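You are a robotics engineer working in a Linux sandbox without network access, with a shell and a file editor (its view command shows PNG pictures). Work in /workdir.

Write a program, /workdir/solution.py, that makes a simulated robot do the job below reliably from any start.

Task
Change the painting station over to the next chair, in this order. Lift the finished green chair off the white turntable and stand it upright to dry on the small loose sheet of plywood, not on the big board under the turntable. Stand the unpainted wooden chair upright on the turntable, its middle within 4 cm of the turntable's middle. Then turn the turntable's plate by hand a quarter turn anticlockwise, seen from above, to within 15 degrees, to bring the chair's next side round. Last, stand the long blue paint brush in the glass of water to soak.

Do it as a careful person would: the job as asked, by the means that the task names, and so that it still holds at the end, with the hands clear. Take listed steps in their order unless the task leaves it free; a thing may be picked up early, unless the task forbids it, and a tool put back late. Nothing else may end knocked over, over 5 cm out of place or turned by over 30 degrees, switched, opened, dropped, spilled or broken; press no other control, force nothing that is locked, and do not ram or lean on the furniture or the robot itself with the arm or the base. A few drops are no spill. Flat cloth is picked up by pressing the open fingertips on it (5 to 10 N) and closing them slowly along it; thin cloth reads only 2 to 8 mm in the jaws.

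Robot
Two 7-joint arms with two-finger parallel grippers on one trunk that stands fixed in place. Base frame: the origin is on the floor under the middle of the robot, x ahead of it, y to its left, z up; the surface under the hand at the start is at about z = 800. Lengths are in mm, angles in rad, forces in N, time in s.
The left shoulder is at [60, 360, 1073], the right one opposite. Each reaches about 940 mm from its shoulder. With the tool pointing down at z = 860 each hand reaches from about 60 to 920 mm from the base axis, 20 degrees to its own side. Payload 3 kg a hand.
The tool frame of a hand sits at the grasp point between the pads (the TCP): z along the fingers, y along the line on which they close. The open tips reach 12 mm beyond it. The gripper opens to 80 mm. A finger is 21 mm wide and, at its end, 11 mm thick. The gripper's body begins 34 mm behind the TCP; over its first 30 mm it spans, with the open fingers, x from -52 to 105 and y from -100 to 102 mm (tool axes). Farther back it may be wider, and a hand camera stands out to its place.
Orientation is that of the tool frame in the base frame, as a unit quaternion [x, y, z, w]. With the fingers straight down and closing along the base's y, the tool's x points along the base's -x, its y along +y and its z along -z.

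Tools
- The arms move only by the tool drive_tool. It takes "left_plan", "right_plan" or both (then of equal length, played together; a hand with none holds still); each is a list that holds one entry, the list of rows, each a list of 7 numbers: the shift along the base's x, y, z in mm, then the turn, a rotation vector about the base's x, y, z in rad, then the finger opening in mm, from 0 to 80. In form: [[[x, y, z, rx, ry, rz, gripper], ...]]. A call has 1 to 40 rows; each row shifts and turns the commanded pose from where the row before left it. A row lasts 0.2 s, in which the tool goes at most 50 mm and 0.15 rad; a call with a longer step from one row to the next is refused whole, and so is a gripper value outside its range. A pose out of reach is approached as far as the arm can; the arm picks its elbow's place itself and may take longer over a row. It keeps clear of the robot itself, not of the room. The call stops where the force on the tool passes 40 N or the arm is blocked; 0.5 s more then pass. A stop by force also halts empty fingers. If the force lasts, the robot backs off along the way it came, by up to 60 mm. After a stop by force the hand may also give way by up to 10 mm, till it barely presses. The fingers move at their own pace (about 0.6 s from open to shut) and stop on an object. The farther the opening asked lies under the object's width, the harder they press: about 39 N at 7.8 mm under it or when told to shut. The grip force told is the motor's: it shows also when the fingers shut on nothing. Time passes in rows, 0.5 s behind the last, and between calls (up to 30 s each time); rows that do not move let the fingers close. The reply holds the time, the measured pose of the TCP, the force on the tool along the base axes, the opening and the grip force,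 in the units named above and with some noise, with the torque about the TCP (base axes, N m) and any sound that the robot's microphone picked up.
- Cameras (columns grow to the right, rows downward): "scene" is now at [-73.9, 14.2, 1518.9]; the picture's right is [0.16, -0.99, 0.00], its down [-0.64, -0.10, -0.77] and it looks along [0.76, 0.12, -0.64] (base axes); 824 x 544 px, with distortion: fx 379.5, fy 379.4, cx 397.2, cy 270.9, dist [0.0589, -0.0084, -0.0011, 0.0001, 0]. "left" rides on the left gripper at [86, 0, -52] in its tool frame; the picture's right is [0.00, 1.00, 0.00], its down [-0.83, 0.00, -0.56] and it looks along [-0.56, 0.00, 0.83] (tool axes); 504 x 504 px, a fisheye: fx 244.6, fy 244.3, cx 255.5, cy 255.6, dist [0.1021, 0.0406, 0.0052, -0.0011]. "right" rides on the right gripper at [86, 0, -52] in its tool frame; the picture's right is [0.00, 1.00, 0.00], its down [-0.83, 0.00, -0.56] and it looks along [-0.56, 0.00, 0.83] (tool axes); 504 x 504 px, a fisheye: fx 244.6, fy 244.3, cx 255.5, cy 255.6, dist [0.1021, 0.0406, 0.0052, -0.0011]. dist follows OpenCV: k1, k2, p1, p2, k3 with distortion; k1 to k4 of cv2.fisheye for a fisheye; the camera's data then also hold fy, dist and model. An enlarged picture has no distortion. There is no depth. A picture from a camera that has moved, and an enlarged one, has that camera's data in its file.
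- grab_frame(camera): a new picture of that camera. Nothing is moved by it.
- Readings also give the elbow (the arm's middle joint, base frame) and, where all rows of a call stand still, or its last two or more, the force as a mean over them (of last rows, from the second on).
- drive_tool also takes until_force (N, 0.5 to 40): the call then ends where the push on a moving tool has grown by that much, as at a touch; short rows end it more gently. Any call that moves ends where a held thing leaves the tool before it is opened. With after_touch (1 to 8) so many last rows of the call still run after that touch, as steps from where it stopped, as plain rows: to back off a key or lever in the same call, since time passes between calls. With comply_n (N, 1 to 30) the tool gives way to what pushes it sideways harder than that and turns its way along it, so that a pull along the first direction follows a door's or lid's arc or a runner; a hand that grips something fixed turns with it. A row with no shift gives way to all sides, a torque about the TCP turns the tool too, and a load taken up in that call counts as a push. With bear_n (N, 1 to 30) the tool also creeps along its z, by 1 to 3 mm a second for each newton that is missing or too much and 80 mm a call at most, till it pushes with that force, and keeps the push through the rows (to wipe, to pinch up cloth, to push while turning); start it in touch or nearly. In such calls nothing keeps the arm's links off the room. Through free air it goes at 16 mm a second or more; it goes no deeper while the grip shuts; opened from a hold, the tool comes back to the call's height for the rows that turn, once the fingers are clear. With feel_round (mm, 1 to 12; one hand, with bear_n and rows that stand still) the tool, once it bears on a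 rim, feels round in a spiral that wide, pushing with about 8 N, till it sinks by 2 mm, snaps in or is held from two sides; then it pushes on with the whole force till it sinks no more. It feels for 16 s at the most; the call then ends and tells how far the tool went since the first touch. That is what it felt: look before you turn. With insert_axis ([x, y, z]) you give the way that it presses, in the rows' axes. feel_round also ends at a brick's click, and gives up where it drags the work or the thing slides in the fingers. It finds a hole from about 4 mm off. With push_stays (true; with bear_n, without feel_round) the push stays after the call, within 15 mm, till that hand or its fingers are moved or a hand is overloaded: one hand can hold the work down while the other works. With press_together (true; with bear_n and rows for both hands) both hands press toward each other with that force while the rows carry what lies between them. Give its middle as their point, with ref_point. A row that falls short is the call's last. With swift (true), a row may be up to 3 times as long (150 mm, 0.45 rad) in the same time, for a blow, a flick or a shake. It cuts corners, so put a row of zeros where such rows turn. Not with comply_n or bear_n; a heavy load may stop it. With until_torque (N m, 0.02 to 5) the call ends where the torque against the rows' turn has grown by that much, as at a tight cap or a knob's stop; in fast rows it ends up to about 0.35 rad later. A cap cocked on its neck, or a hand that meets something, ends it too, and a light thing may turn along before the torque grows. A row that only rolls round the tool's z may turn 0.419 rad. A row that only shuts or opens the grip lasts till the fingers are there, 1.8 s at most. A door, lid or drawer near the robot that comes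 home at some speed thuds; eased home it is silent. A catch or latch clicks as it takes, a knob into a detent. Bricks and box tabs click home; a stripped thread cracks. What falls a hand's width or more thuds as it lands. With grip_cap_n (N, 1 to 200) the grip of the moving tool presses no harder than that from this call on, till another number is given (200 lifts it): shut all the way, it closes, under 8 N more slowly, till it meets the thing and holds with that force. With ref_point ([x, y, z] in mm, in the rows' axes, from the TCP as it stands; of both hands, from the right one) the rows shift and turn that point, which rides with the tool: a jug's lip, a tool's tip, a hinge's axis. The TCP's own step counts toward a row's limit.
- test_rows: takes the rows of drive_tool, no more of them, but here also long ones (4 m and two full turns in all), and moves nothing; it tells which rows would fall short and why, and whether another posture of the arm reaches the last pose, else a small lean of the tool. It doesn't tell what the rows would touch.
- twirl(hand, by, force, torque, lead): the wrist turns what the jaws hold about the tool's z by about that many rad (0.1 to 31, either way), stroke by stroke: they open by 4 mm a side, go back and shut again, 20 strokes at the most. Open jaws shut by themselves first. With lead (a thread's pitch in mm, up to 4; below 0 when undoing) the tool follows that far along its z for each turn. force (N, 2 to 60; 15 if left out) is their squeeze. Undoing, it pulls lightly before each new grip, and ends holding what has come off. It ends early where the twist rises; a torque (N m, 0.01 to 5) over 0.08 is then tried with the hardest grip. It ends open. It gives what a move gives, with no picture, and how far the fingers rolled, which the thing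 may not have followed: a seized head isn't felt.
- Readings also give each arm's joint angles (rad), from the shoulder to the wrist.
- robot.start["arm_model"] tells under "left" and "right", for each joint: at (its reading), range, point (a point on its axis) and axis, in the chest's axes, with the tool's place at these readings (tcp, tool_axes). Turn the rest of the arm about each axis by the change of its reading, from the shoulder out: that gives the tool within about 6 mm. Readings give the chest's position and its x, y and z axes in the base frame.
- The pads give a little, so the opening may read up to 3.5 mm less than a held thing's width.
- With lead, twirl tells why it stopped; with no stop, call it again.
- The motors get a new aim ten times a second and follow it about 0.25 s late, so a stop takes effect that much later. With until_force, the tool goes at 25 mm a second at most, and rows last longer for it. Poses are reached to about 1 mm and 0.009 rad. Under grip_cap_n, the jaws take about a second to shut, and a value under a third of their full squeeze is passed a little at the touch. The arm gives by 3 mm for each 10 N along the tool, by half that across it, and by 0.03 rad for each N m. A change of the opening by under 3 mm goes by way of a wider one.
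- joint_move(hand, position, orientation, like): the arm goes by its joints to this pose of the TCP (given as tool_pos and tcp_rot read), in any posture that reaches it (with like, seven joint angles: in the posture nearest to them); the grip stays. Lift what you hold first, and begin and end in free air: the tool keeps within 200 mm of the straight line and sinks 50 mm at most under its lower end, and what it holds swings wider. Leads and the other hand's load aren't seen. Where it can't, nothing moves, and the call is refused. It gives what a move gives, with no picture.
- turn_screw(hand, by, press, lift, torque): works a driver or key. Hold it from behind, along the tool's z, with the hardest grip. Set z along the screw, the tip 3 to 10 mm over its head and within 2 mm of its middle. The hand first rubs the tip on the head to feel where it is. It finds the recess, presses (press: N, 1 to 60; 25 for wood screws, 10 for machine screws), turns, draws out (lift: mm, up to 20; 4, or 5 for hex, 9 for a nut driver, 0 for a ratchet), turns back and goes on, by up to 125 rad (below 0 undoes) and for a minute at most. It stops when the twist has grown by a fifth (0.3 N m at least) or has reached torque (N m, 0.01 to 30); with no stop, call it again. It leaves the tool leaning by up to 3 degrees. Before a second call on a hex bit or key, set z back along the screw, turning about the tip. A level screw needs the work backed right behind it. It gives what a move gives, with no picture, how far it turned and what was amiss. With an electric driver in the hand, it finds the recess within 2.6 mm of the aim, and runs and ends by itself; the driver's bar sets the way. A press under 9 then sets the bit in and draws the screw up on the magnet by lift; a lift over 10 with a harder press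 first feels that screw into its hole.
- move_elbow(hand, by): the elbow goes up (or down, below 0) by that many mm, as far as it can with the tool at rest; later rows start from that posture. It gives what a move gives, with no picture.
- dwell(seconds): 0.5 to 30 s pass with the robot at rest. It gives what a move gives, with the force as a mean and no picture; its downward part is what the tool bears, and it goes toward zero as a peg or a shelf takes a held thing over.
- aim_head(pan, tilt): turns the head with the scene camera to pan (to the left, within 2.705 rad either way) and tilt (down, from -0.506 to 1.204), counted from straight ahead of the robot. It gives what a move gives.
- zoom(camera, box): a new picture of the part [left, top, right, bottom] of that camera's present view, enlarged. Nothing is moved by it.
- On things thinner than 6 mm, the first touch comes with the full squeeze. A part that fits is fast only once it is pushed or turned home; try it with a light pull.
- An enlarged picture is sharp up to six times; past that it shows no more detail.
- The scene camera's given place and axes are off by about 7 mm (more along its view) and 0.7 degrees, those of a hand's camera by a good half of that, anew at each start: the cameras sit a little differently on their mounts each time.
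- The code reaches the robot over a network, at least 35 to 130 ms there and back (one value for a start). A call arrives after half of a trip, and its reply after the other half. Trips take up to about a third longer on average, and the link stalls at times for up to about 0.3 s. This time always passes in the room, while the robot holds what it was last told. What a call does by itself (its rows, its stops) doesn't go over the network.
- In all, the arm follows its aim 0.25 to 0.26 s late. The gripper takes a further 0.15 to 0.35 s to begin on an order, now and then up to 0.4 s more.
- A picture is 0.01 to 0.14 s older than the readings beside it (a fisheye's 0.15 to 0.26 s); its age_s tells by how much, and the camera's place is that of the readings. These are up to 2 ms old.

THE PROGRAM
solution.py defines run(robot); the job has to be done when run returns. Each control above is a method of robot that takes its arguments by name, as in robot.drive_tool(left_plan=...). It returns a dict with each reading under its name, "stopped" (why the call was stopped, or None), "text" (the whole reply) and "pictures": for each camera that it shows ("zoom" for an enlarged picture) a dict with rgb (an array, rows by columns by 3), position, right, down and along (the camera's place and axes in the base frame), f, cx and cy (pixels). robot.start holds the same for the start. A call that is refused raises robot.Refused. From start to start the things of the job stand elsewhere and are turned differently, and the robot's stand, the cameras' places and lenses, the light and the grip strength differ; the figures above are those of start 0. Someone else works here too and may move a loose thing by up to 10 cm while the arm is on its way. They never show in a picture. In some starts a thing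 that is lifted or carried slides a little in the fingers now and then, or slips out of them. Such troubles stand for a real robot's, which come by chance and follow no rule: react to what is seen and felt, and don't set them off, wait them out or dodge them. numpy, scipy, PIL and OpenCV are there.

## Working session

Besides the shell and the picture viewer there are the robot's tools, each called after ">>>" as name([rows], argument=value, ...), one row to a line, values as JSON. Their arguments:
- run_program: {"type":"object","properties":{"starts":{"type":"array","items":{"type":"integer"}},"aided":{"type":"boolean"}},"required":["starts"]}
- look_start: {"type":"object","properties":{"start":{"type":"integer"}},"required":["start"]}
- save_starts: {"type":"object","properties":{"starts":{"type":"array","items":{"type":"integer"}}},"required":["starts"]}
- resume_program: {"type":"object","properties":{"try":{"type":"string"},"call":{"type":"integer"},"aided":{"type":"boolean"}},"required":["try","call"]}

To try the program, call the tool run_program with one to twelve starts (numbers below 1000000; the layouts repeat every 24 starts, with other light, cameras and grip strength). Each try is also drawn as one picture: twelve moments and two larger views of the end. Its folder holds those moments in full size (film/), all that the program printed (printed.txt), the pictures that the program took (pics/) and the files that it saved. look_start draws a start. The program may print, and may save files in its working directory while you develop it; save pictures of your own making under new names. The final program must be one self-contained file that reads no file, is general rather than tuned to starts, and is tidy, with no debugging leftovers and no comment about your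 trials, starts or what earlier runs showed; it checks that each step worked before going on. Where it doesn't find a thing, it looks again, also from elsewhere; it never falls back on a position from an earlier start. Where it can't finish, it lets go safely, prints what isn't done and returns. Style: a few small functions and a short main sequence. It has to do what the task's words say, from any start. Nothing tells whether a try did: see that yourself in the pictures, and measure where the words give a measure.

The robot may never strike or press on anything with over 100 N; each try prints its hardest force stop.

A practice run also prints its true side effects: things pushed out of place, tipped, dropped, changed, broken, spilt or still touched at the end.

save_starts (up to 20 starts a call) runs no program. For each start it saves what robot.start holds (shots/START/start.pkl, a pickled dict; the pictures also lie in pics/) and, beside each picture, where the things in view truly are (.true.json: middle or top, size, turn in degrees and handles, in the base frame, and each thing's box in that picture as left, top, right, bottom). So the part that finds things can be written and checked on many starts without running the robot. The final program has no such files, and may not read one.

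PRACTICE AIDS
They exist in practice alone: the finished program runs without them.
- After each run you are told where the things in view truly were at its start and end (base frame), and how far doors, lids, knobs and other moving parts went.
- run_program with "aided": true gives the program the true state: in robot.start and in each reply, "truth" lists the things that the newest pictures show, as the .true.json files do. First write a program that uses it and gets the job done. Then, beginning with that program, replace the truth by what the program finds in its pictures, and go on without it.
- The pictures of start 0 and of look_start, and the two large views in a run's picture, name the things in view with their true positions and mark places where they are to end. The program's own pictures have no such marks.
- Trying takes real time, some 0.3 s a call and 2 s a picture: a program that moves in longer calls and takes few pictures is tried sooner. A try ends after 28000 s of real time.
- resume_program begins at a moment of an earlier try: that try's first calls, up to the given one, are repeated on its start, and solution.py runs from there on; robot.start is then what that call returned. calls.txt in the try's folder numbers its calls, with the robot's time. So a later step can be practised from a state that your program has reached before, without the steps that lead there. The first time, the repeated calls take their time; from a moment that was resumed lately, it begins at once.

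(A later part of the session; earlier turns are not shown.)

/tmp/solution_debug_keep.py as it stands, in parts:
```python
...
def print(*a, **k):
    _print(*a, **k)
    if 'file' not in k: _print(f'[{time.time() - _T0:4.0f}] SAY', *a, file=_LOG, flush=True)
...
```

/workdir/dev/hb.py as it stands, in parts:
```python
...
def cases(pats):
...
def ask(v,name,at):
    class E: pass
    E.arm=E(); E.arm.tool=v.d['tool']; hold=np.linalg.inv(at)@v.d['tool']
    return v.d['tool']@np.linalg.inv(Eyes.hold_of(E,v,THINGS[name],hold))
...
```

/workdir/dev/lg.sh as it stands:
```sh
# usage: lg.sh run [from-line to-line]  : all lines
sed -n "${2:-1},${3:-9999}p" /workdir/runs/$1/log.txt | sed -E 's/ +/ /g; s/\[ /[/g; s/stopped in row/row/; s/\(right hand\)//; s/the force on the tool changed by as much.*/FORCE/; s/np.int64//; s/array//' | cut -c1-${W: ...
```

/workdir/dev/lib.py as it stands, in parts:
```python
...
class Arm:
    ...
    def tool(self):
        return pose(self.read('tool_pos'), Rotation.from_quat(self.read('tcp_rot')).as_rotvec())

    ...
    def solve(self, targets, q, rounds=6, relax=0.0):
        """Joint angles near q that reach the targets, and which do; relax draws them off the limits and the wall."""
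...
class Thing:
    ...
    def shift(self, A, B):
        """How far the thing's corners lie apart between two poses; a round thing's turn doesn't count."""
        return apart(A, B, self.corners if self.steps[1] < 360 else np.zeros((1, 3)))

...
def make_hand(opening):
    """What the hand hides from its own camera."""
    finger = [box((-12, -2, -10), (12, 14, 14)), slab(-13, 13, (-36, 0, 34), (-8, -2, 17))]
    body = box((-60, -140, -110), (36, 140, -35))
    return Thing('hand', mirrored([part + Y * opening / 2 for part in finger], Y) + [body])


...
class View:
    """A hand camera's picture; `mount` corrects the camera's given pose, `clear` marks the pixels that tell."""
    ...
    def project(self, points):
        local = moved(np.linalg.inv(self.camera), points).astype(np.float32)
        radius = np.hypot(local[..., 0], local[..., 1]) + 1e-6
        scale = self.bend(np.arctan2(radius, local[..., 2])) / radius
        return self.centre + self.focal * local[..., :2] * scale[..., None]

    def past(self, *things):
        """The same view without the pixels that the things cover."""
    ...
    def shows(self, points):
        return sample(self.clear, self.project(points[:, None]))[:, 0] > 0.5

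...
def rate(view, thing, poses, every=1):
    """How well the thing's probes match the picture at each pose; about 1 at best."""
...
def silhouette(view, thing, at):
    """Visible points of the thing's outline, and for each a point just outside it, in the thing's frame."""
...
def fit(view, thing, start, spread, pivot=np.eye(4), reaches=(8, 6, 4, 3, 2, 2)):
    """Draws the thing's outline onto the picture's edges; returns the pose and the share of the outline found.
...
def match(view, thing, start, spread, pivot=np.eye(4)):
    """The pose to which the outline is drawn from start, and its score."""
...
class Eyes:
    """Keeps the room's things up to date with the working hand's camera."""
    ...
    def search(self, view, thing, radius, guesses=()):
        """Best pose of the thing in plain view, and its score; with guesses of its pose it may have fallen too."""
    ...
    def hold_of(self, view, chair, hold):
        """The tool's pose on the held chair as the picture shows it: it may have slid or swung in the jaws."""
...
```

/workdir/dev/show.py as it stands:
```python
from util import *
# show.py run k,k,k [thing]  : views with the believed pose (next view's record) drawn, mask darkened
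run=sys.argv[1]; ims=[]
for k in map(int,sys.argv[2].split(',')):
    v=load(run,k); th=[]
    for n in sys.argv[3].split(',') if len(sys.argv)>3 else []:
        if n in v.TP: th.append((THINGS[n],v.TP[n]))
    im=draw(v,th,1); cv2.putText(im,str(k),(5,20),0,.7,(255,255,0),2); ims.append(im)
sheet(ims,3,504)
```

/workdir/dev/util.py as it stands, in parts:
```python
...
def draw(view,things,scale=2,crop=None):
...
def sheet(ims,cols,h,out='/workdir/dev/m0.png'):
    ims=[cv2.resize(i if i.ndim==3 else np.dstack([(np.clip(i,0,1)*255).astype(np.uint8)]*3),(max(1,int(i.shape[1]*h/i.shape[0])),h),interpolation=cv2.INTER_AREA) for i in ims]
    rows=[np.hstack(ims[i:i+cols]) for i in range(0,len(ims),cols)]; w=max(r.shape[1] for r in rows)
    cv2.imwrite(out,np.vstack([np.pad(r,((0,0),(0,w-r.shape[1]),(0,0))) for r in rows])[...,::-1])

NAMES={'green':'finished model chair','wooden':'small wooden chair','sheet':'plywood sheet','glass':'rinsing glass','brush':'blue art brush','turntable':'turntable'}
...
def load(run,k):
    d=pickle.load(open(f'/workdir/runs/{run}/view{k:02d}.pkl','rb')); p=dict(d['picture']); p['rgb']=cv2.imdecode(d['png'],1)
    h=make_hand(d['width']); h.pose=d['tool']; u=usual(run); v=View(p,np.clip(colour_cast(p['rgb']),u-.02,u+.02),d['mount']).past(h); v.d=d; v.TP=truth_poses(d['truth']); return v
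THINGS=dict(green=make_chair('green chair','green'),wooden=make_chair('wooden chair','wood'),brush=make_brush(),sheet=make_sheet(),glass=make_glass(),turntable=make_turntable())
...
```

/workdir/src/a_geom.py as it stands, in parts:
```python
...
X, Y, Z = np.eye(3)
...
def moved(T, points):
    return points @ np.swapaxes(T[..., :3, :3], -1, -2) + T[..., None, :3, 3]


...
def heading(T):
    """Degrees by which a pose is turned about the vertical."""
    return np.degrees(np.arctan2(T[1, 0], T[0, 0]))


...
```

```bash
cd /workdir/dev; n=$(grep -n 'did not come' ../runs/030_start222/log.txt | head -1 | cut -d: -f1); W=210 sh lg.sh 030_start222 $((n+22)) $((n+85)) | grep -v 'track' | cut -c1-170; OMP_NUM_THREADS=1 python show.py 030_start222 14,15,16,17,18,19
```

```text
[928] #121 drive r t 372.6 [625. 28.1 1077.8] F [-0.3 -0.4 -0.6] w 66.8 
[929] #122 drive r t 373.4 [625.8 29.3 1078.1] F [-0.5 0.9 -1.2] w 66.8 
[931] #124 VIEW 26 q [0.45, 0.22, 0.25, 2.0, -1.71, 0.69, -1.08]
[935] hold wooden chair shift 1.6 [588.8 26.6 944.9] yaw 89.7 tilt 0.8 assumed [588.6 27.4 944.4] yaw 89.8 tilt 0.5
[938] #125 drive r t 379.0 [625.6 29.5 1077.9] F [0.2 -0.1 -0.4] w 66.8 
[940] #126 drive r t 381.2 [625. 29.5 1047.9] F [-0.1 -0.6 0. ] w 66.8 {'until_force': 3} 
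[946] #127 drive r t 389.7 [625.3 29.5 1000.2] F [-0.4 -0.1 -0.4] w 66.8 {'until_force': 2.2} 
[947] #128 drive r t 391.5 [625.2 29.8 993.8] F [0.4 -0.4 -0.2] w 66.8 {'until_force': 2.2} 
[950] #130 VIEW 27 q [0.47, 0.35, 0.24, 2.0, -1.87, 0.73, -0.88]
[956] hold wooden chair shift 0.7 [586.5 28.2 861.5] yaw 89.7 tilt 0.3 assumed [586.8 28.1 861.1] yaw 89.6 tilt 0.2
[956] put RAISED Failed('the wooden chair did not come to rest where it should')
[957] put RAISED Failed('there is no way to set the wooden chair down')
[957] put RAISED Failed('there is no way to set the wooden chair down')
[957] put RAISED Failed('there is no way to set the wooden chair down')
[966] #131 drive r t 402.9 [625. 29.5 927. ] F [0.4 -1. -0.6] w 66.8 {'until_force': 2.5} row 24 : FORCE
[967] #132 drive r t 405.1 [625. 29.5 927. ] F [-0.4 0.2 1. ] w 80.2 
[968] #133 drive r t 407.1 [561.9 31. 955.9] F [0.4 -0.6 -0.2] w 80.2 
[969] #134 drive r t 408.6 [562.2 33.2 1101.8] F [0. -0.8 -0.8] w 80.2 
[970] #135 joint r t 410.3 [513.1 20.4 1109.7] F [0.6 -0.5 0.7] w 80.2 
[971] #136 joint r t 411.6 [450.9 15.3 1112.3] F [0.5 -0.3 0.9] w 80.2 
[973] #138 VIEW 28 q [0.78, -0.18, 0.09, 2.28, -0.68, 0.83, -0.71]
[975] search wooden chair 150 0.79 [583.3 29.3 885. ] yaw 88.2 tilt 0.0
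[978] PLAN wooden chair to turntable ((16), 8, ([-28. , -37.4, 143.8]), 'z', [-0.14, 0.26, -0.95])
[981] #139 joint r t 419.5 [547.5 -6.1 1099.9] F [-0.3 0. -0.1] w 80.2 
[982] #140 joint r t 420.9 [629.8 -18. 1092.1] F [0. -0.4 -0.5] w 80.2 
[984] #142 VIEW 29 q [0.39, 0.35, 0.08, 1.55, 0.29, 1.25, -1.14]
[988] #143 drive r t 425.3 [629.5 -15.8 1012.5] F [-0.7 0. 0.4] w 43.9 
[990] #145 VIEW 30 q [0.39, 0.42, 0.1, 1.66, 0.3, 1.1, -1.2]
[994] #146 drive r t 432.3 [618.7 2.3 941.8] F [0.3 0.3 0. ] w 43.9 {'until_force': 3} 
[996] #147 drive r t 434.6 [618.4 2.3 941.6] F [0. -0.9 -0.1] w 9.2 
[996] pick ok
[1000] #148 drive r t 438.4 [618.5 2.2 1078.1] F [0.4 -0.6 -1.2] w 9.2 
[1005] #149 drive r t 444.1 [881.4 -360.4 1076.8] F [0.5 -0.3 -0.5] w 9.1 
[1007] #151 VIEW 31 q [0.22, 0.83, -0.4, 0.95, 0.34, 1.11, 0.42]
[1012] hold wooden chair shift 2.0 [923.8 -342.2 1020.1] yaw -30.6 tilt 0.6 assumed [923.8 -342.5 1019.4] yaw -30.1 tilt 0.2
[1016] #152 drive r t 451.0 [881.6 -359.3 1075.6] F [-0.3 -0.8 -2. ] w 9.1 
[1018] #153 drive r t 452.9 [879.1 -357.8 1050.9] F [-0.5 0. -0.7] w 9.1 {'until_force': 3} 
[1024] #154 drive r t 458.8 [880.2 -358.5 1021.4] F [0. 0.6 0.7] w 9.1 {'until_force': 2.2} row 27 : FORCE
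[1027] #156 VIEW 32 q [0.24, 0.83, -0.39, 1.09, 0.34, 0.96, 0.39]
[1031] hold wooden chair shift 1.1 [922.7 -340.1 965.3] yaw -30.0 tilt 0.7 assumed [922.8 -340.2 965.5] yaw -30.1 tilt 0.2
[1036] #157 drive r t 466.8 [880.2 -358.6 1021.5] F [0.3 -0.8 -0.2] w 44.3 
[1037] #158 drive r t 468.8 [858.1 -357.7 1087.8] F [-0.4 0. -0.5] w 44.3 
[1037] put ok
[1039] #159 drive r t 471.3 [858.1 -357.8 1087.7] F [0.4 -0.6 -0.1] w 80.0 
[1040] #160 joint r t 473.3 [827.8 -336.7 1110.5] F [0.3 0. 0. ] w 80.0 
[1041] #161 joint r t 475.0 [797.5 -289.1 1151.2] F [0.7 -1.2 -0.4] w 80.0 
[1043] #163 VIEW 33 q [0.22, 0.37, -0.06, 1.51, -0.53, 0.92, -1.05]
[1045] search wooden chair 150 0.84 [922.4 -339.9 965. ] yaw -28.9 tilt 0.0
[1045] SAY Done: stand the wooden chair on the turntable
[1050] #164 joint r t 481.8 [843.4 -260.3 1121.6] F [0.1 -0.3 0.5] w 80.0 
[1051] #165 joint r t 483.1 [879.1 -224.8 1085.5] F [0.1 0.7 -0.1] w 80.0 
[1053] #166 drive r t 485.7 [879.4 -225.4 1085.8] F [0.2 -0.8 0.9] w 0.1 
[1054] #167 drive r t 488.0 [892.6 -232. 926.5] F [-0.4 0.3 -0.1] w 0.1 
[1055] #168 drive r t 489.8 [891.4 -231.9 903.7] F [0.2 0.2 0.4] w 0.1 {'until_force': 3} 
[1058] #169 drive r t 493.7 [890.7 -231.4 895.9] F [-0.4 0.4 0.4] w 0.1 {'until_force': 2.2} row 17 : FORCE
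[1064] #170 drive r t 501.4 [803.5 -376.2 895.8] F [0.9 0.5 1.9] w 0.1 {'bear_n': 4} 
[1066] #171 drive r t 503.2 [803. -376.7 925. ] F [-0.6 -0.5 -1.5] w 0.1 
```

View /workdir/dev/m0.png

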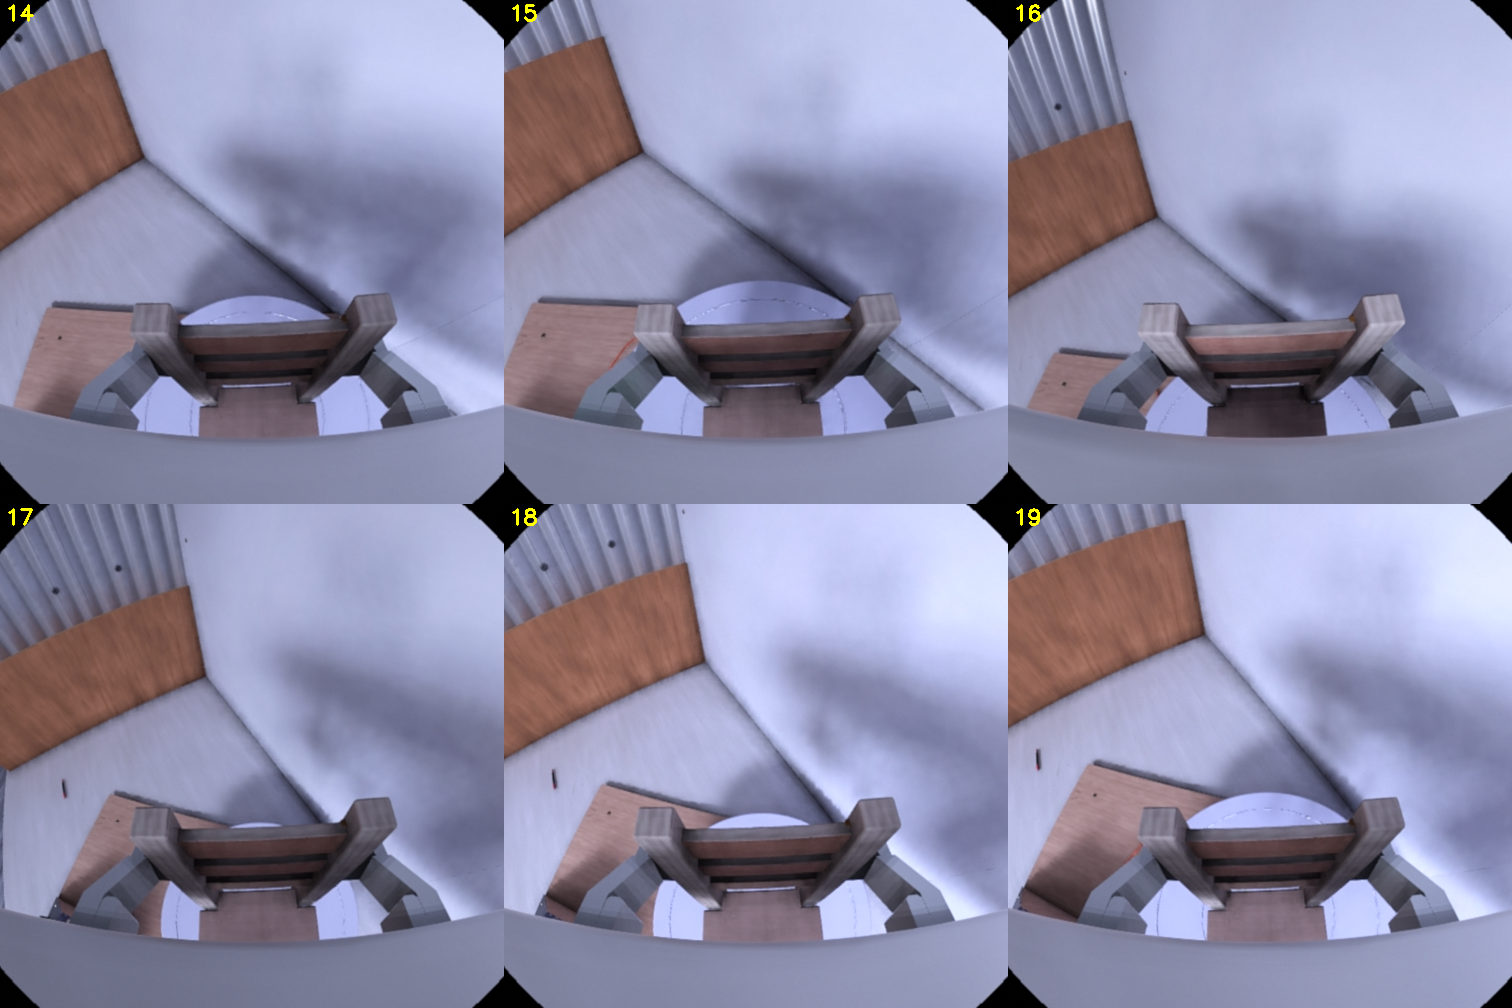

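```bash
cd /workdir/dev; cat hb.py; cat > t60.py <<'E'
from util import *
run='030_start222'; ch=THINGS['wooden']; ims=[]
v13=load(run,13); v14=load(run,14)
# pose at pick and tool at pick
P=v14.d['poses']['wooden chair']; print('pose rec',P[:3,3],heading(P))
import re
tool_pick=v13.d['tool'].copy(); tool_pick[:3,3]=[663.9,-428.,927.4]
hold=np.linalg.solve(P,tool_pick); print('hold',hold[:3,3])
class E: pass
e=E(); e.arm=E()
for k in (14,15,16,17):
    v=load(run,k); e.arm.tool=v.d['tool']; tool=v.d['tool']
    assumed=tool@np.linalg.inv(hold)
    at,sc=match(v,ch,assumed,(6,1.5,6,.02,.15,.02),hold); _,share=fit(v,ch,assumed,(6,1.5,6,.02,.15,.02),hold)
    h=Eyes.hold_of(e,v,ch,hold); est=tool@np.linalg.inv(h); a2,s2=match(v,ch,est,(6,1.5,6,.02,.15,.02),h); _,sh2=fit(v,ch,est,(6,1.5,6,.02,.15,.02),h)
    print(k,'assumed score',round(sc,2),round(share,2),'n',len(silhouette(v,ch,at)[0]),'shift',ch.shift(at,assumed).round(1),'| est',round(s2,2),round(sh2,2),len(silhouette(v,ch,est)[0]),ch.shift(est,assumed).round(1),'rate',rate(v,ch,np.array([assumed,est])), 'mount',v.d['mount'][:3,3])
    if k<16:
        for p in (assumed,at,est): ims.append(draw(v,[(ch,p)],2)[520:920,180:860])
sheet(ims,3,300)
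E
OMP_NUM_THREADS=1 python t60.py
```

```text
# benchmark of hold_of on logged pictures
from util import *
import re,lib
def cases(pats):
    for f in sorted(sum([glob.glob(f'/workdir/runs/{p}*/log.txt') for p in pats],[])):
        run=f.split('/')[3]; k=None
        for l in open(f):
            m=re.search(r'VIEW (\d+)',l)
            if m: k=int(m[1])
            m=re.search(r'hold (\w+) chair shift ([\d.]+) \[(.*?)\] yaw (\S+) tilt (\S+)(.*)assumed \[(.*?)\] yaw (\S+) tilt (\S+)',l)
            if m and float(m[9])<3 and os.path.exists(f'/workdir/runs/{run}/view{k:02d}.pkl'):
                at=pose(np.array(m[7].split(),float)-85*Z)@spin(Z,float(m[8])); yield run,k,m[1],at,float(m[2]),float(m[5])
def ask(v,name,at):
    class E: pass
    E.arm=E(); E.arm.tool=v.d['tool']; hold=np.linalg.inv(at)@v.d['tool']
    return v.d['tool']@np.linalg.inv(Eyes.hold_of(E,v,THINGS[name],hold))
if __name__=='__main__':
  for n,(run,k,name,at,old,oldtilt) in enumerate(cases(sys.argv[2:])):
    if n%2!=int(sys.argv[1]): continue
    v=load(run,k); new=ask(v,name,at); c=moved(new,85*Z[None])[0]; tilt=np.degrees(np.arccos(min(1,new[2,2]))); t=v.d['truth'].get(NAMES[name]); s=THINGS[name].shift(new,at)
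    err=np.linalg.norm(c-t['centre']) if t else 0; 
    if s>9 or old>9 or err>6 or (t and abs(tilt-t['tilt'])>4): print(run,k,name,f'old {old:.0f} {oldtilt:.0f} new {s:.0f} tilt {tilt:.0f} d',(c-moved(at,85*Z[None])[0]).round(),'TRUE' if t else '',(t['centre']-moved(at,85*Z[None])[0]).round() if t else '',t['tilt'] if t else '','toolz',v.d['tool'][2,2].round(1),'w',v.d['width'],flush=True)
  print('of',n+1)
pose rec [ 672.55 -391.82  800.  ] -17.42746494056836
hold [  2.58 -37.11 127.4 ]
14 assumed score 0.65 0.83 n 48 shift 5.3 | est 0.81 0.95 22 10.7 rate [1.33 1.27] mount [-0.49  3.21  0.43]
15 assumed score 0.59 0.83 n 40 shift 5.7 | est 0.87 0.96 23 11.1 rate [1.3  1.29] mount [-0.49  3.21  0.43]
16 assumed score 0.8 0.82 n 49 shift 1.2 | est 0.91 0.96 47 3.6 rate [1.35 1.32] mount [-0.49  3.21  0.43]
17 assumed score 0.67 0.87 n 47 shift 4.0 | est 0.61 0.82 37 18.2 rate [1.33 0.99] mount [-0.49  3.21  0.43]
```

View /workdir/dev/m0.png

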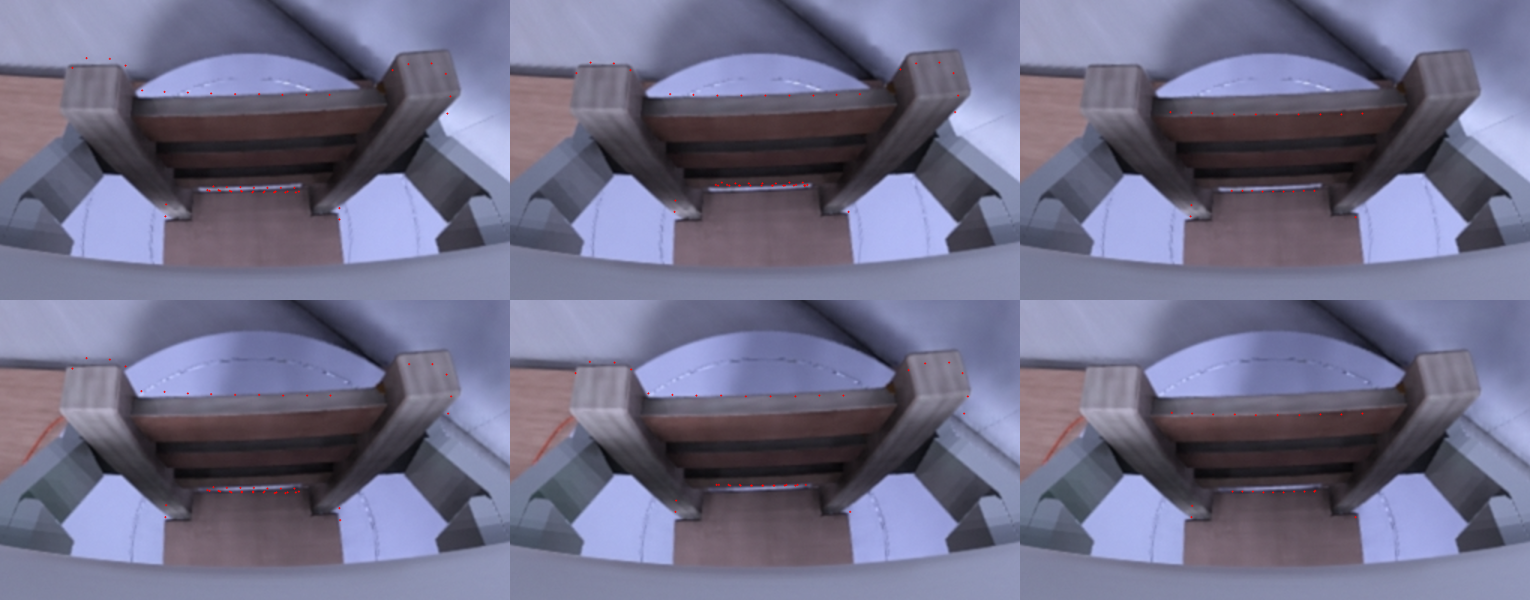

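```bash
cd /workdir/dev; cat > hb2.py <<'E'
# benchmark of hold_of variants; first look after each pick (assumed pose level) and later ones
from util import *
import re,lib,hb
VAR=sys.argv[1]
def covers_to(thing,eye,points):
    met=np.zeros(len(points),bool)
    for faces in thing.faces:
        slope=(points-eye)@faces[:,:3].T; reach=-(faces[:,:3]@eye+faces[:,3])/np.where(slope==0,1e-9,slope)
        met|=np.where(slope<0,reach,0).max(1)<np.minimum(1,np.where(slope>=0,reach,np.inf).min(1))
    return met
def prep(v):
    if 'c' in VAR:
        h=make_hand(v.d['width']); h.pose=v.d['tool']; bare=View(v.picture,0,v.d['mount']); old=v.shows; Ti=np.linalg.inv(h.pose)
        v.shows=lambda p: old(p)|(bare.shows(p)&(moved(Ti,p)[:,0]>11))
    return v
out={}
allc=list(hb.cases(['009','010','011','012','013','015','028','030']))
for n,(run,k,name,at,old,oldtilt) in enumerate(allc):
    if n%2!=int(sys.argv[2]): continue
    if run=='030_start222' and 16<k<28: continue
    v=prep(load(run,k)); new=hb.ask(v,name,at); t=v.d['truth'].get(NAMES[name])
    out[run,k]=dict(name=name,at=at,new=new,truth=t,w=v.d['width'])
pickle.dump(out,open(f'/tmp/hb_{VAR}_{sys.argv[2]}.pkl','wb'))
E
python - <<'E'
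import sys; sys.path.insert(0,'/workdir/dev')
import hb; print(len(list(hb.cases(['009','010','011','012','013','015','028','030']))))
E
export OMP_NUM_THREADS=1; (for v in a c; do python hb2.py $v 0 & python hb2.py $v 1; wait; done; echo done) > /tmp/hb2.log 2>&1 &
sleep 560; ls -la /tmp/hb_*; cat /tmp/hb2.log
```

```text
302ls: cannot access '/tmp/hb_*': No such file or directory
```

```bash
ls -la /tmp/hb_* 2>&1; cat /tmp/hb2.log; ps aux | grep hb2 | head
```

```text
-rw-r--r-- 1 agent agent 63626 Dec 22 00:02 /tmp/hb_a_0.pkl
-rw-r--r-- 1 agent agent 63065 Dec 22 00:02 /tmp/hb_a_1.pkl
agent     6796  0.0  0.0   4320  2676 ?        S    00:05   0:00 grep hb2
```

```bash
cd /workdir/dev; cat > hb3.py <<'E'
from util import *
def get(v): 
    d={}
    for i in (0,1): d.update(pickle.load(open(f'/tmp/hb_{v}_{i}.pkl','rb')))
    return d
vs=sys.argv[1:]; D=[get(v) for v in vs]; errs=[[] for v in vs]
for key in sorted(D[0]):
    r=D[0][key]; th=THINGS[r['name']]; t=r['truth']; cells=[]; big=False; c0=moved(r['at'],85*Z[None])[0]
    for j,d in enumerate(D):
        new=d[key]['new']; c=moved(new,85*Z[None])[0]; s=th.shift(new,r['at']); tilt=np.degrees(np.arccos(min(1,new[2,2])))
        cells.append(f's{s:3.0f} t{tilt:3.0f} dz{(c-c0)[2]:4.0f}')
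        if t: errs[j].append((np.linalg.norm(c-t['centre']),abs(tilt-t['tilt']))); big|=errs[j][-1][0]>7 or errs[j][-1][1]>5
    dis=max(th.shift(d[key]['new'],r['new']) for d in D)
    if big or dis>8: print(key[0][:3]+key[0][9:],key[1],r['name'][0],f"w{r['w']:.0f}",' | '.join(cells),f"TRUE t{t['tilt']:.0f} dz{t['centre'][2]-c0[2]:.0f}" if t else '')
for e in errs: e=np.array(e); print(len(e),e.mean(0),e.max(0))
E
for i in $(seq 56); do grep -q done /tmp/hb2.log && break; sleep 10; done; OMP_NUM_THREADS=1 python hb3.py a c
```

```text
Still running in the background as job /tmp/bash_jobs.1000/d9e9ca57052c (pid 6810).
```

```bash
ls -la /tmp/hb_* 2>&1; cat /tmp/hb2.log; ps aux | grep -E 'hb[23]' | head; cat /tmp/bash_jobs.1000/d9e9ca57052c/stdout; ls /workdir/dev/hb3.py
```

```text
-rw-r--r-- 1 agent agent 63626 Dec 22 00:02 /tmp/hb_a_0.pkl
-rw-r--r-- 1 agent agent 63065 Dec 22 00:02 /tmp/hb_a_1.pkl
/workdir/dev/hb3.py
```

```bash
kill 6781 6782; sleep 2; cd /workdir/dev; sed -i 's/^    out\[run,k\]=dict/    import gc; gc.collect()\n    out[run,k]=dict/' hb2.py; export OMP_NUM_THREADS=1; nohup sh -c 'python hb2.py c 0 & python hb2.py c 1; wait; echo finished' > /tmp/hb2c.log 2>&1 &
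sleep 240; ps aux | grep -E 'hb[23]' | head -3; free -m
```

```text
agent     7108  0.0  0.1   5260  4184 ?        S    00:32   0:00 sh -c python hb2.py c 0 & python hb2.py c 1; wait; echo finished
               total        used        free      shared  buff/cache   available
Mem:            3987         613        3222          13         375        3373
Swap:              0           0           0bash: kill: (6782) - No such process
```

```bash
cd /workdir/dev; for i in $(seq 50); do grep -q finished /tmp/hb2c.log && break; sleep 10; done; cat /tmp/hb2c.log; OMP_NUM_THREADS=1 timeout 50 python hb3.py a c
```

```text
Traceback (most recent call last):
  File "/workdir/dev/hb3.py", line 6, in <module>
    vs=sys.argv[1:]; D=[get(v) for v in vs]; errs=[[] for v in vs]
                        ~~~^^^
  File "/workdir/dev/hb3.py", line 4, in get
    for i in (0,1): d.update(pickle.load(open(f'/tmp/hb_{v}_{i}.pkl','rb')))
                                         ~~~~^^^^^^^^^^^^^^^^^^^^^^^^^^^^^
FileNotFoundError: [Errno 2] No such file or directory: '/tmp/hb_c_0.pkl'
```

```bash
cd /workdir/dev; for i in $(seq 45); do grep -q finished /tmp/hb2c.log && break; sleep 10; done; cat /tmp/hb2c.log; OMP_NUM_THREADS=1 timeout 50 python hb3.py a c
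```

```text
finished
01124 13 w w67 s  9 t  1 dz  -6 | s  3 t  1 dz   0 TRUE t4 dz-6
01124 14 w w67 s  9 t  3 dz  -6 | s  2 t  0 dz  -1 TRUE t2 dz-4
012103 8 g w67 s 19 t  3 dz -16 | s 22 t  2 dz -18 
012103 9 g w67 s 17 t  7 dz  -9 | s 18 t  1 dz -17 
012103 11 g w67 s 19 t  7 dz -10 | s 16 t  1 dz -14 
013120 12 w w67 s  9 t  3 dz  -6 | s  9 t  2 dz   4 
028201 7 g w67 s 13 t  1 dz -12 | s  7 t  1 dz   1 
030213 24 w w10 s 11 t  5 dz   4 | s  3 t  1 dz   1 
030216 12 w w66 s 10 t  0 dz  -9 | s 24 t  1 dz -21 
030222 14 w w67 s 18 t  3 dz -16 | s  6 t  2 dz   0 
030222 15 w w67 s 33 t 12 dz   5 | s  2 t  1 dz   1 
030222 16 w w67 s 44 t 14 dz -14 | s 37 t 15 dz  10 
59 [2.99 0.79] [6.61 2.72]
59 [3.04 0.86] [7.36 3.16]
```

```bash
cd /workdir/dev; cat > hb4.py <<'E'
from util import *
def get(v): 
    d={}
    for i in (0,1): d.update(pickle.load(open(f'/tmp/hb_{v}_{i}.pkl','rb')))
    return d
D=[get(v) for v in sys.argv[1].split(',')]; ims=[]
for a in sys.argv[2:]:
    run,k=a.split(':'); k=int(k); v=load(run,k); bare=View(v.picture,0,v.d['mount']); r=D[0][run,k]; th=THINGS[r['name']]
    for p in [r['at']]+[d[run,k]['new'] for d in D]:
        im=cv2.resize(v.picture['rgb'],None,fx=2,fy=2,interpolation=cv2.INTER_CUBIC); pts,_=silhouette(bare,th,p)
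        for u in (v.project(moved(p,pts))+.5)*2-.5: cv2.circle(im,tuple(u.round().astype(int)),3,(255,0,0),-1)
        ims.append(im[380:920,160:860])
sheet(ims,len(D)+1,370)
E
OMP_NUM_THREADS=1 python hb4.py a,c 012_start103:8 030_start216:12 028_start201:7; grep -E 'hold|pick ok|FORCE' ../runs/030_start216/log.txt | sed -E 's/ +/ /g' | cut -c1-170; grep -E 'hold|pick ok|FORCE' ../runs/012_start103/log.txt | sed -E 's/ +/ /g' | cut -c1-170 | head -12
```

```text
[ 248] pick ok
[ 291] hold green chair shift 4.7 [440.9 317.6 955.9] yaw -149.7 tilt 1.1 assumed [437.7 318.1 955.8] yaw -151.3 tilt 0.3
[ 343] hold green chair shift 1.2 [438.5 313.3 894.6] yaw -150.3 tilt 0.4 assumed [438.5 312.8 894.5] yaw -150.7 tilt 0.1
[ 554] pick ok
[ 578] hold wooden chair shift 9.5 [ 956.1 -339.9 1009. ] yaw 75.6 tilt 0.4 assumed [ 956.6 -339.8 1017.9] yaw 75.1 tilt 0.2
[ 613] hold wooden chair shift 9.1 [ 955.7 -342.7 948. ] yaw 75.9 tilt 0.3 assumed [ 954.3 -341. 956.1] yaw 75.1 tilt 0.2
[ 708] pick ok
[ 333] pick ok
[ 353] hold green chair shift 8.8 [314.7 68.1 951.6] yaw -82.8 tilt 2.7 assumed [318.1 68.5 953.5] yaw -82.3 tilt 0.2
[ 369] hold green chair shift 1.5 [321.2 67.6 911. ] yaw -83.0 tilt 0.3 assumed [320.5 67.6 911.5] yaw -82.4 tilt 0.3
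[ 384] hold green chair shift 1.3 [320. 68.8 954. ] yaw -82.9 tilt 0.3 assumed [319.5 68.8 954.6] yaw -82.3 tilt 0.2
[ 405] hold green chair shift 1.3 [318.1 67.6 910.5] yaw -82.8 tilt 0.4 assumed [318.8 67.6 910.1] yaw -82.3 tilt 0.4
[ 420] hold green chair shift 1.0 [319.8 69.2 953.9] yaw -97.5 tilt 0.1 assumed [319.1 69.3 954.3] yaw -97.2 tilt 0.2
[ 444] hold green chair shift 0.0 [319.3 69.4 910.4] yaw -97.4 tilt 0.5 assumed [319.3 69.4 910.4] yaw -97.4 tilt 0.5
[ 500] pick ok
[ 515] hold wooden chair shift 3.1 [ 917.5 -340.6 997. ] yaw -165.2 tilt 1.0 assumed [ 918.6 -340.2 996.3] yaw -165.3 tilt 0.1
[ 529] hold wooden chair shift 0.7 [ 921. -341. 966.1] yaw -165.1 tilt 0.1 assumed [ 920.8 -341.2 965.8] yaw -165.1 tilt 0.2
[ 599] pick ok
```

View /workdir/dev/m0.png

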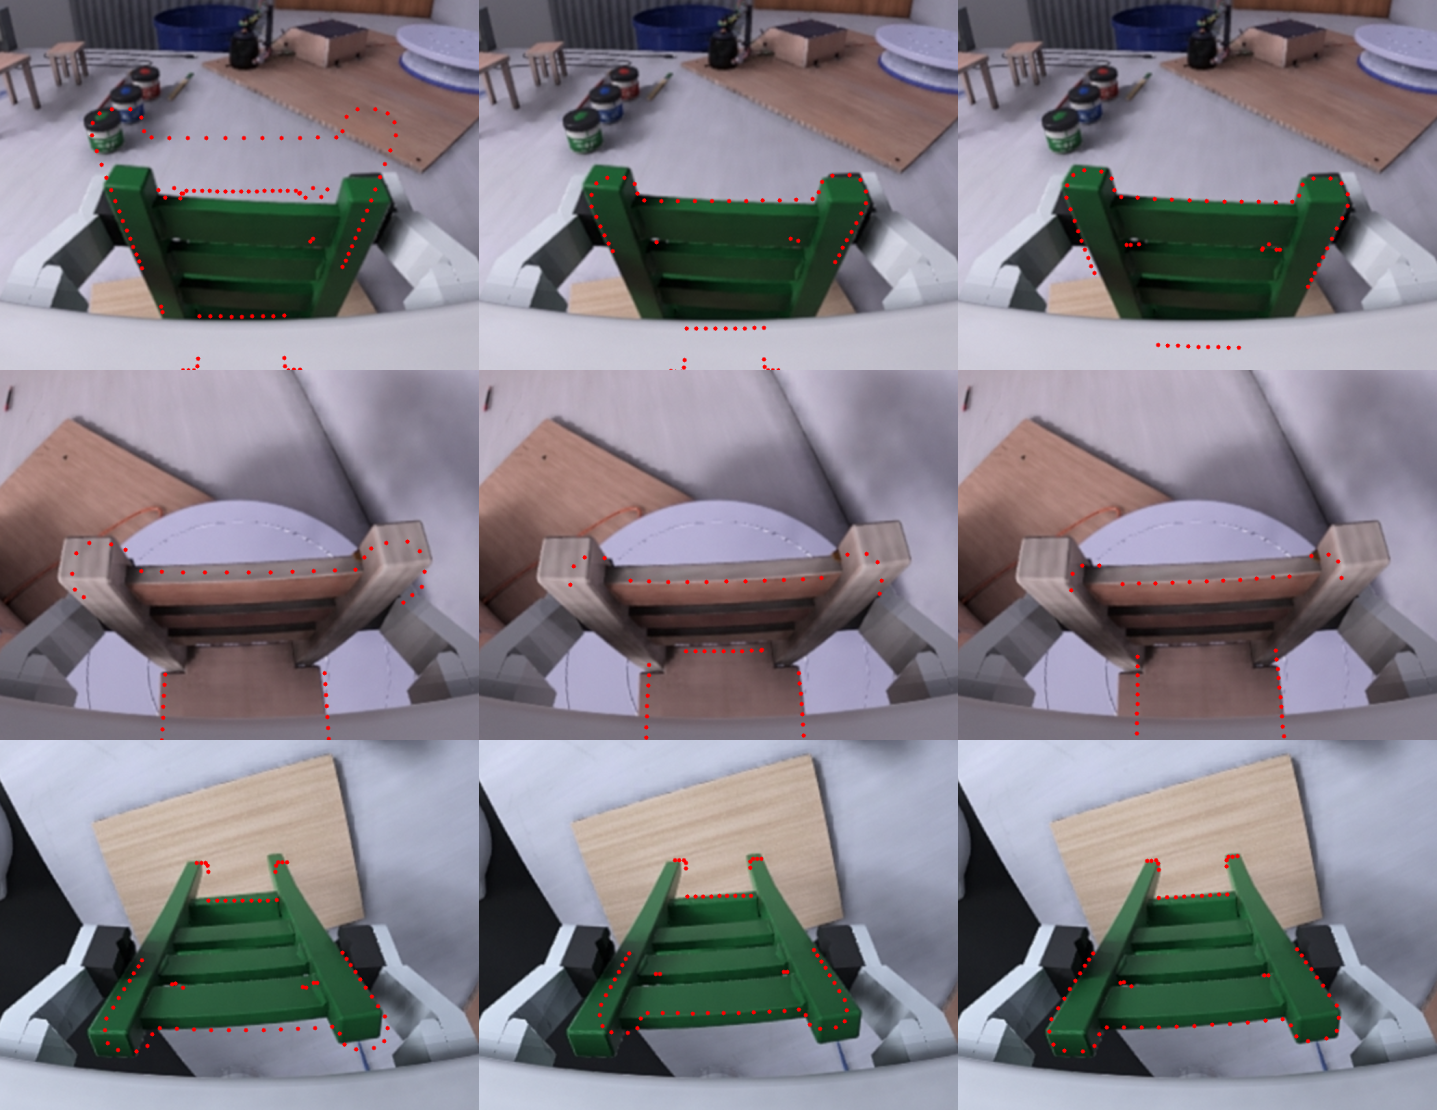

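```bash
cd /workdir/dev; cat > t61.py <<'E'
from util import *
import re,gc
def get(v): 
    d={}
    for i in (0,1): d.update(pickle.load(open(f'/tmp/hb_{v}_{i}.pkl','rb')))
    return d
D=get('c'); rows=[]
def pairs():
    for f in sorted(sum([glob.glob(f'/workdir/runs/{p}*/log.txt') for p in ['009','010','011','012','013','015','028','030']],[])):
        run=f.split('/')[3]; prev=None
        for l in open(f):
            m=re.search(r'VIEW (\d+)',l)
            if m: k=int(m[1])
            if 'pick ok' in l: prev=None
            m=re.search(r'hold (\w+) chair shift ([\d.]+) \[(.*?)\] yaw (\S+) tilt (\S+)',l)
            if m:
                if prev is not None and (run,prev) in D and os.path.exists(f'/workdir/runs/{run}/view{k:02d}.pkl'): yield run,prev,k,m[1],float(m[2])
                prev=k
def likeness(a,b,chair,at):
    chair.pose=at; inside=a.clear-a.past(chair).clear
    g0,g1=[v.maps['grain']*inside[...,None] for v in (a,b)]
    return (g0*g1).sum()/np.sqrt((g0*g0).sum()*(g1*g1).sum()+1e-9),inside.sum()
for run,j,k,name,s in pairs():
    a,b=load(run,j),load(run,k); ch=THINGS[name]; sim,n=likeness(a,b,ch,D[run,j]['at'] if run.endswith('222') else D[run,j]['new']); ts=''
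    ta,tb=[v.d['truth'].get(NAMES[name]) for v in (a,b)]
    if ta and tb: ts='TRUE %.1f'%np.linalg.norm(moved(np.linalg.inv(a.d['tool']),np.array([ta['centre']]))-moved(np.linalg.inv(b.d['tool']),np.array([tb['centre']])))
    rows.append((sim,f'{run[:3]}{run[9:]} {j}-{k} {name[0]} w{a.d["width"]:.0f} est {s:.1f} px {n:.0f} {ts}')); gc.collect()
rows.sort(); print(len(rows), np.percentile([r[0] for r in rows],[10,25,50,75,90]))
for i,r in enumerate(rows):
    if i<32 or float(r[1].split('est')[1].split()[0])>5: print(f'{r[0]:.2f}',r[1])
E
OMP_NUM_THREADS=1 timeout 550 python t61.py
```

```text
150 [0.91 0.95 0.97 0.98 0.99]
0.12 028207 9-10 g w69 est 42.1 px 27721 
0.18 012113 14-15 w w8 est 156.5 px 5720 
0.24 012113 21-22 w w8 est 0.0 px 1790 
0.25 012113 15-16 w w8 est 0.0 px 1751 
0.44 012115 37-38 w w10 est 120.7 px 5493 
0.67 01170 8-9 g w10 est 10.4 px 14817 TRUE 8.9
0.72 013143 14-15 w w66 est 30.8 px 10687 
0.80 012115 38-39 w w9 est 119.6 px 3292 
0.81 012113 22-23 w w8 est 0.0 px 14936 
0.85 012113 9-10 g w9 est 4.4 px 15230 
0.88 0095 6-7 g w67 est 3.4 px 16189 TRUE 3.3
0.88 013123 10-11 g w69 est 5.6 px 63016 
0.90 013123 11-12 g w69 est 8.6 px 56897 
0.91 013124 10-11 g w69 est 1.0 px 61297 
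0.91 030213 16-17 g w69 est 0.6 px 25328 
0.91 030213 24-25 w w10 est 0.7 px 13201 
0.91 01030 12-13 g w9 est 1.3 px 16669 TRUE 1.0
0.92 028205 6-7 g w69 est 1.1 px 66779 
0.92 030214 13-14 w w10 est 6.3 px 12174 
0.93 030222 16-17 w w67 est 32.6 px 12898 
0.93 013135 6-7 g w10 est 1.4 px 14989 
0.94 012115 18-19 g w66 est 1.8 px 82683 
0.94 030215 11-12 g w69 est 0.1 px 66706 
0.94 013121 7-8 g w10 est 1.9 px 14252 
0.94 012113 23-24 w w8 est 0.0 px 14817 
0.94 01024 13-14 g w8 est 15.3 px 8858 TRUE 0.8
0.94 013133 12-13 g w10 est 2.6 px 5948 
0.95 028206 9-10 g w9 est 0.6 px 12381 
0.95 013130 14-15 w w8 est 2.0 px 10405 
0.95 01130 11-12 g w9 est 2.0 px 19523 TRUE 0.5
0.95 012113 24-25 w w8 est 0.0 px 14947 
0.95 030217 19-20 g w10 est 3.3 px 5415 
0.96 030222 15-16 w w67 est 44.5 px 11901 
0.97 015130 13-14 g w69 est 59.0 px 30731 
0.97 012114 9-10 g w9 est 7.0 px 10273 
0.97 030213 30-31 w w10 est 10.5 px 11925 
0.98 030215 16-17 w w67 est 35.9 px 8983 
0.98 030222 14-15 w w67 est 35.0 px 13493 
0.99 030216 12-13 w w66 est 9.1 px 10283 
0.99 013120 11-12 w w67 est 9.5 px 11195 
```

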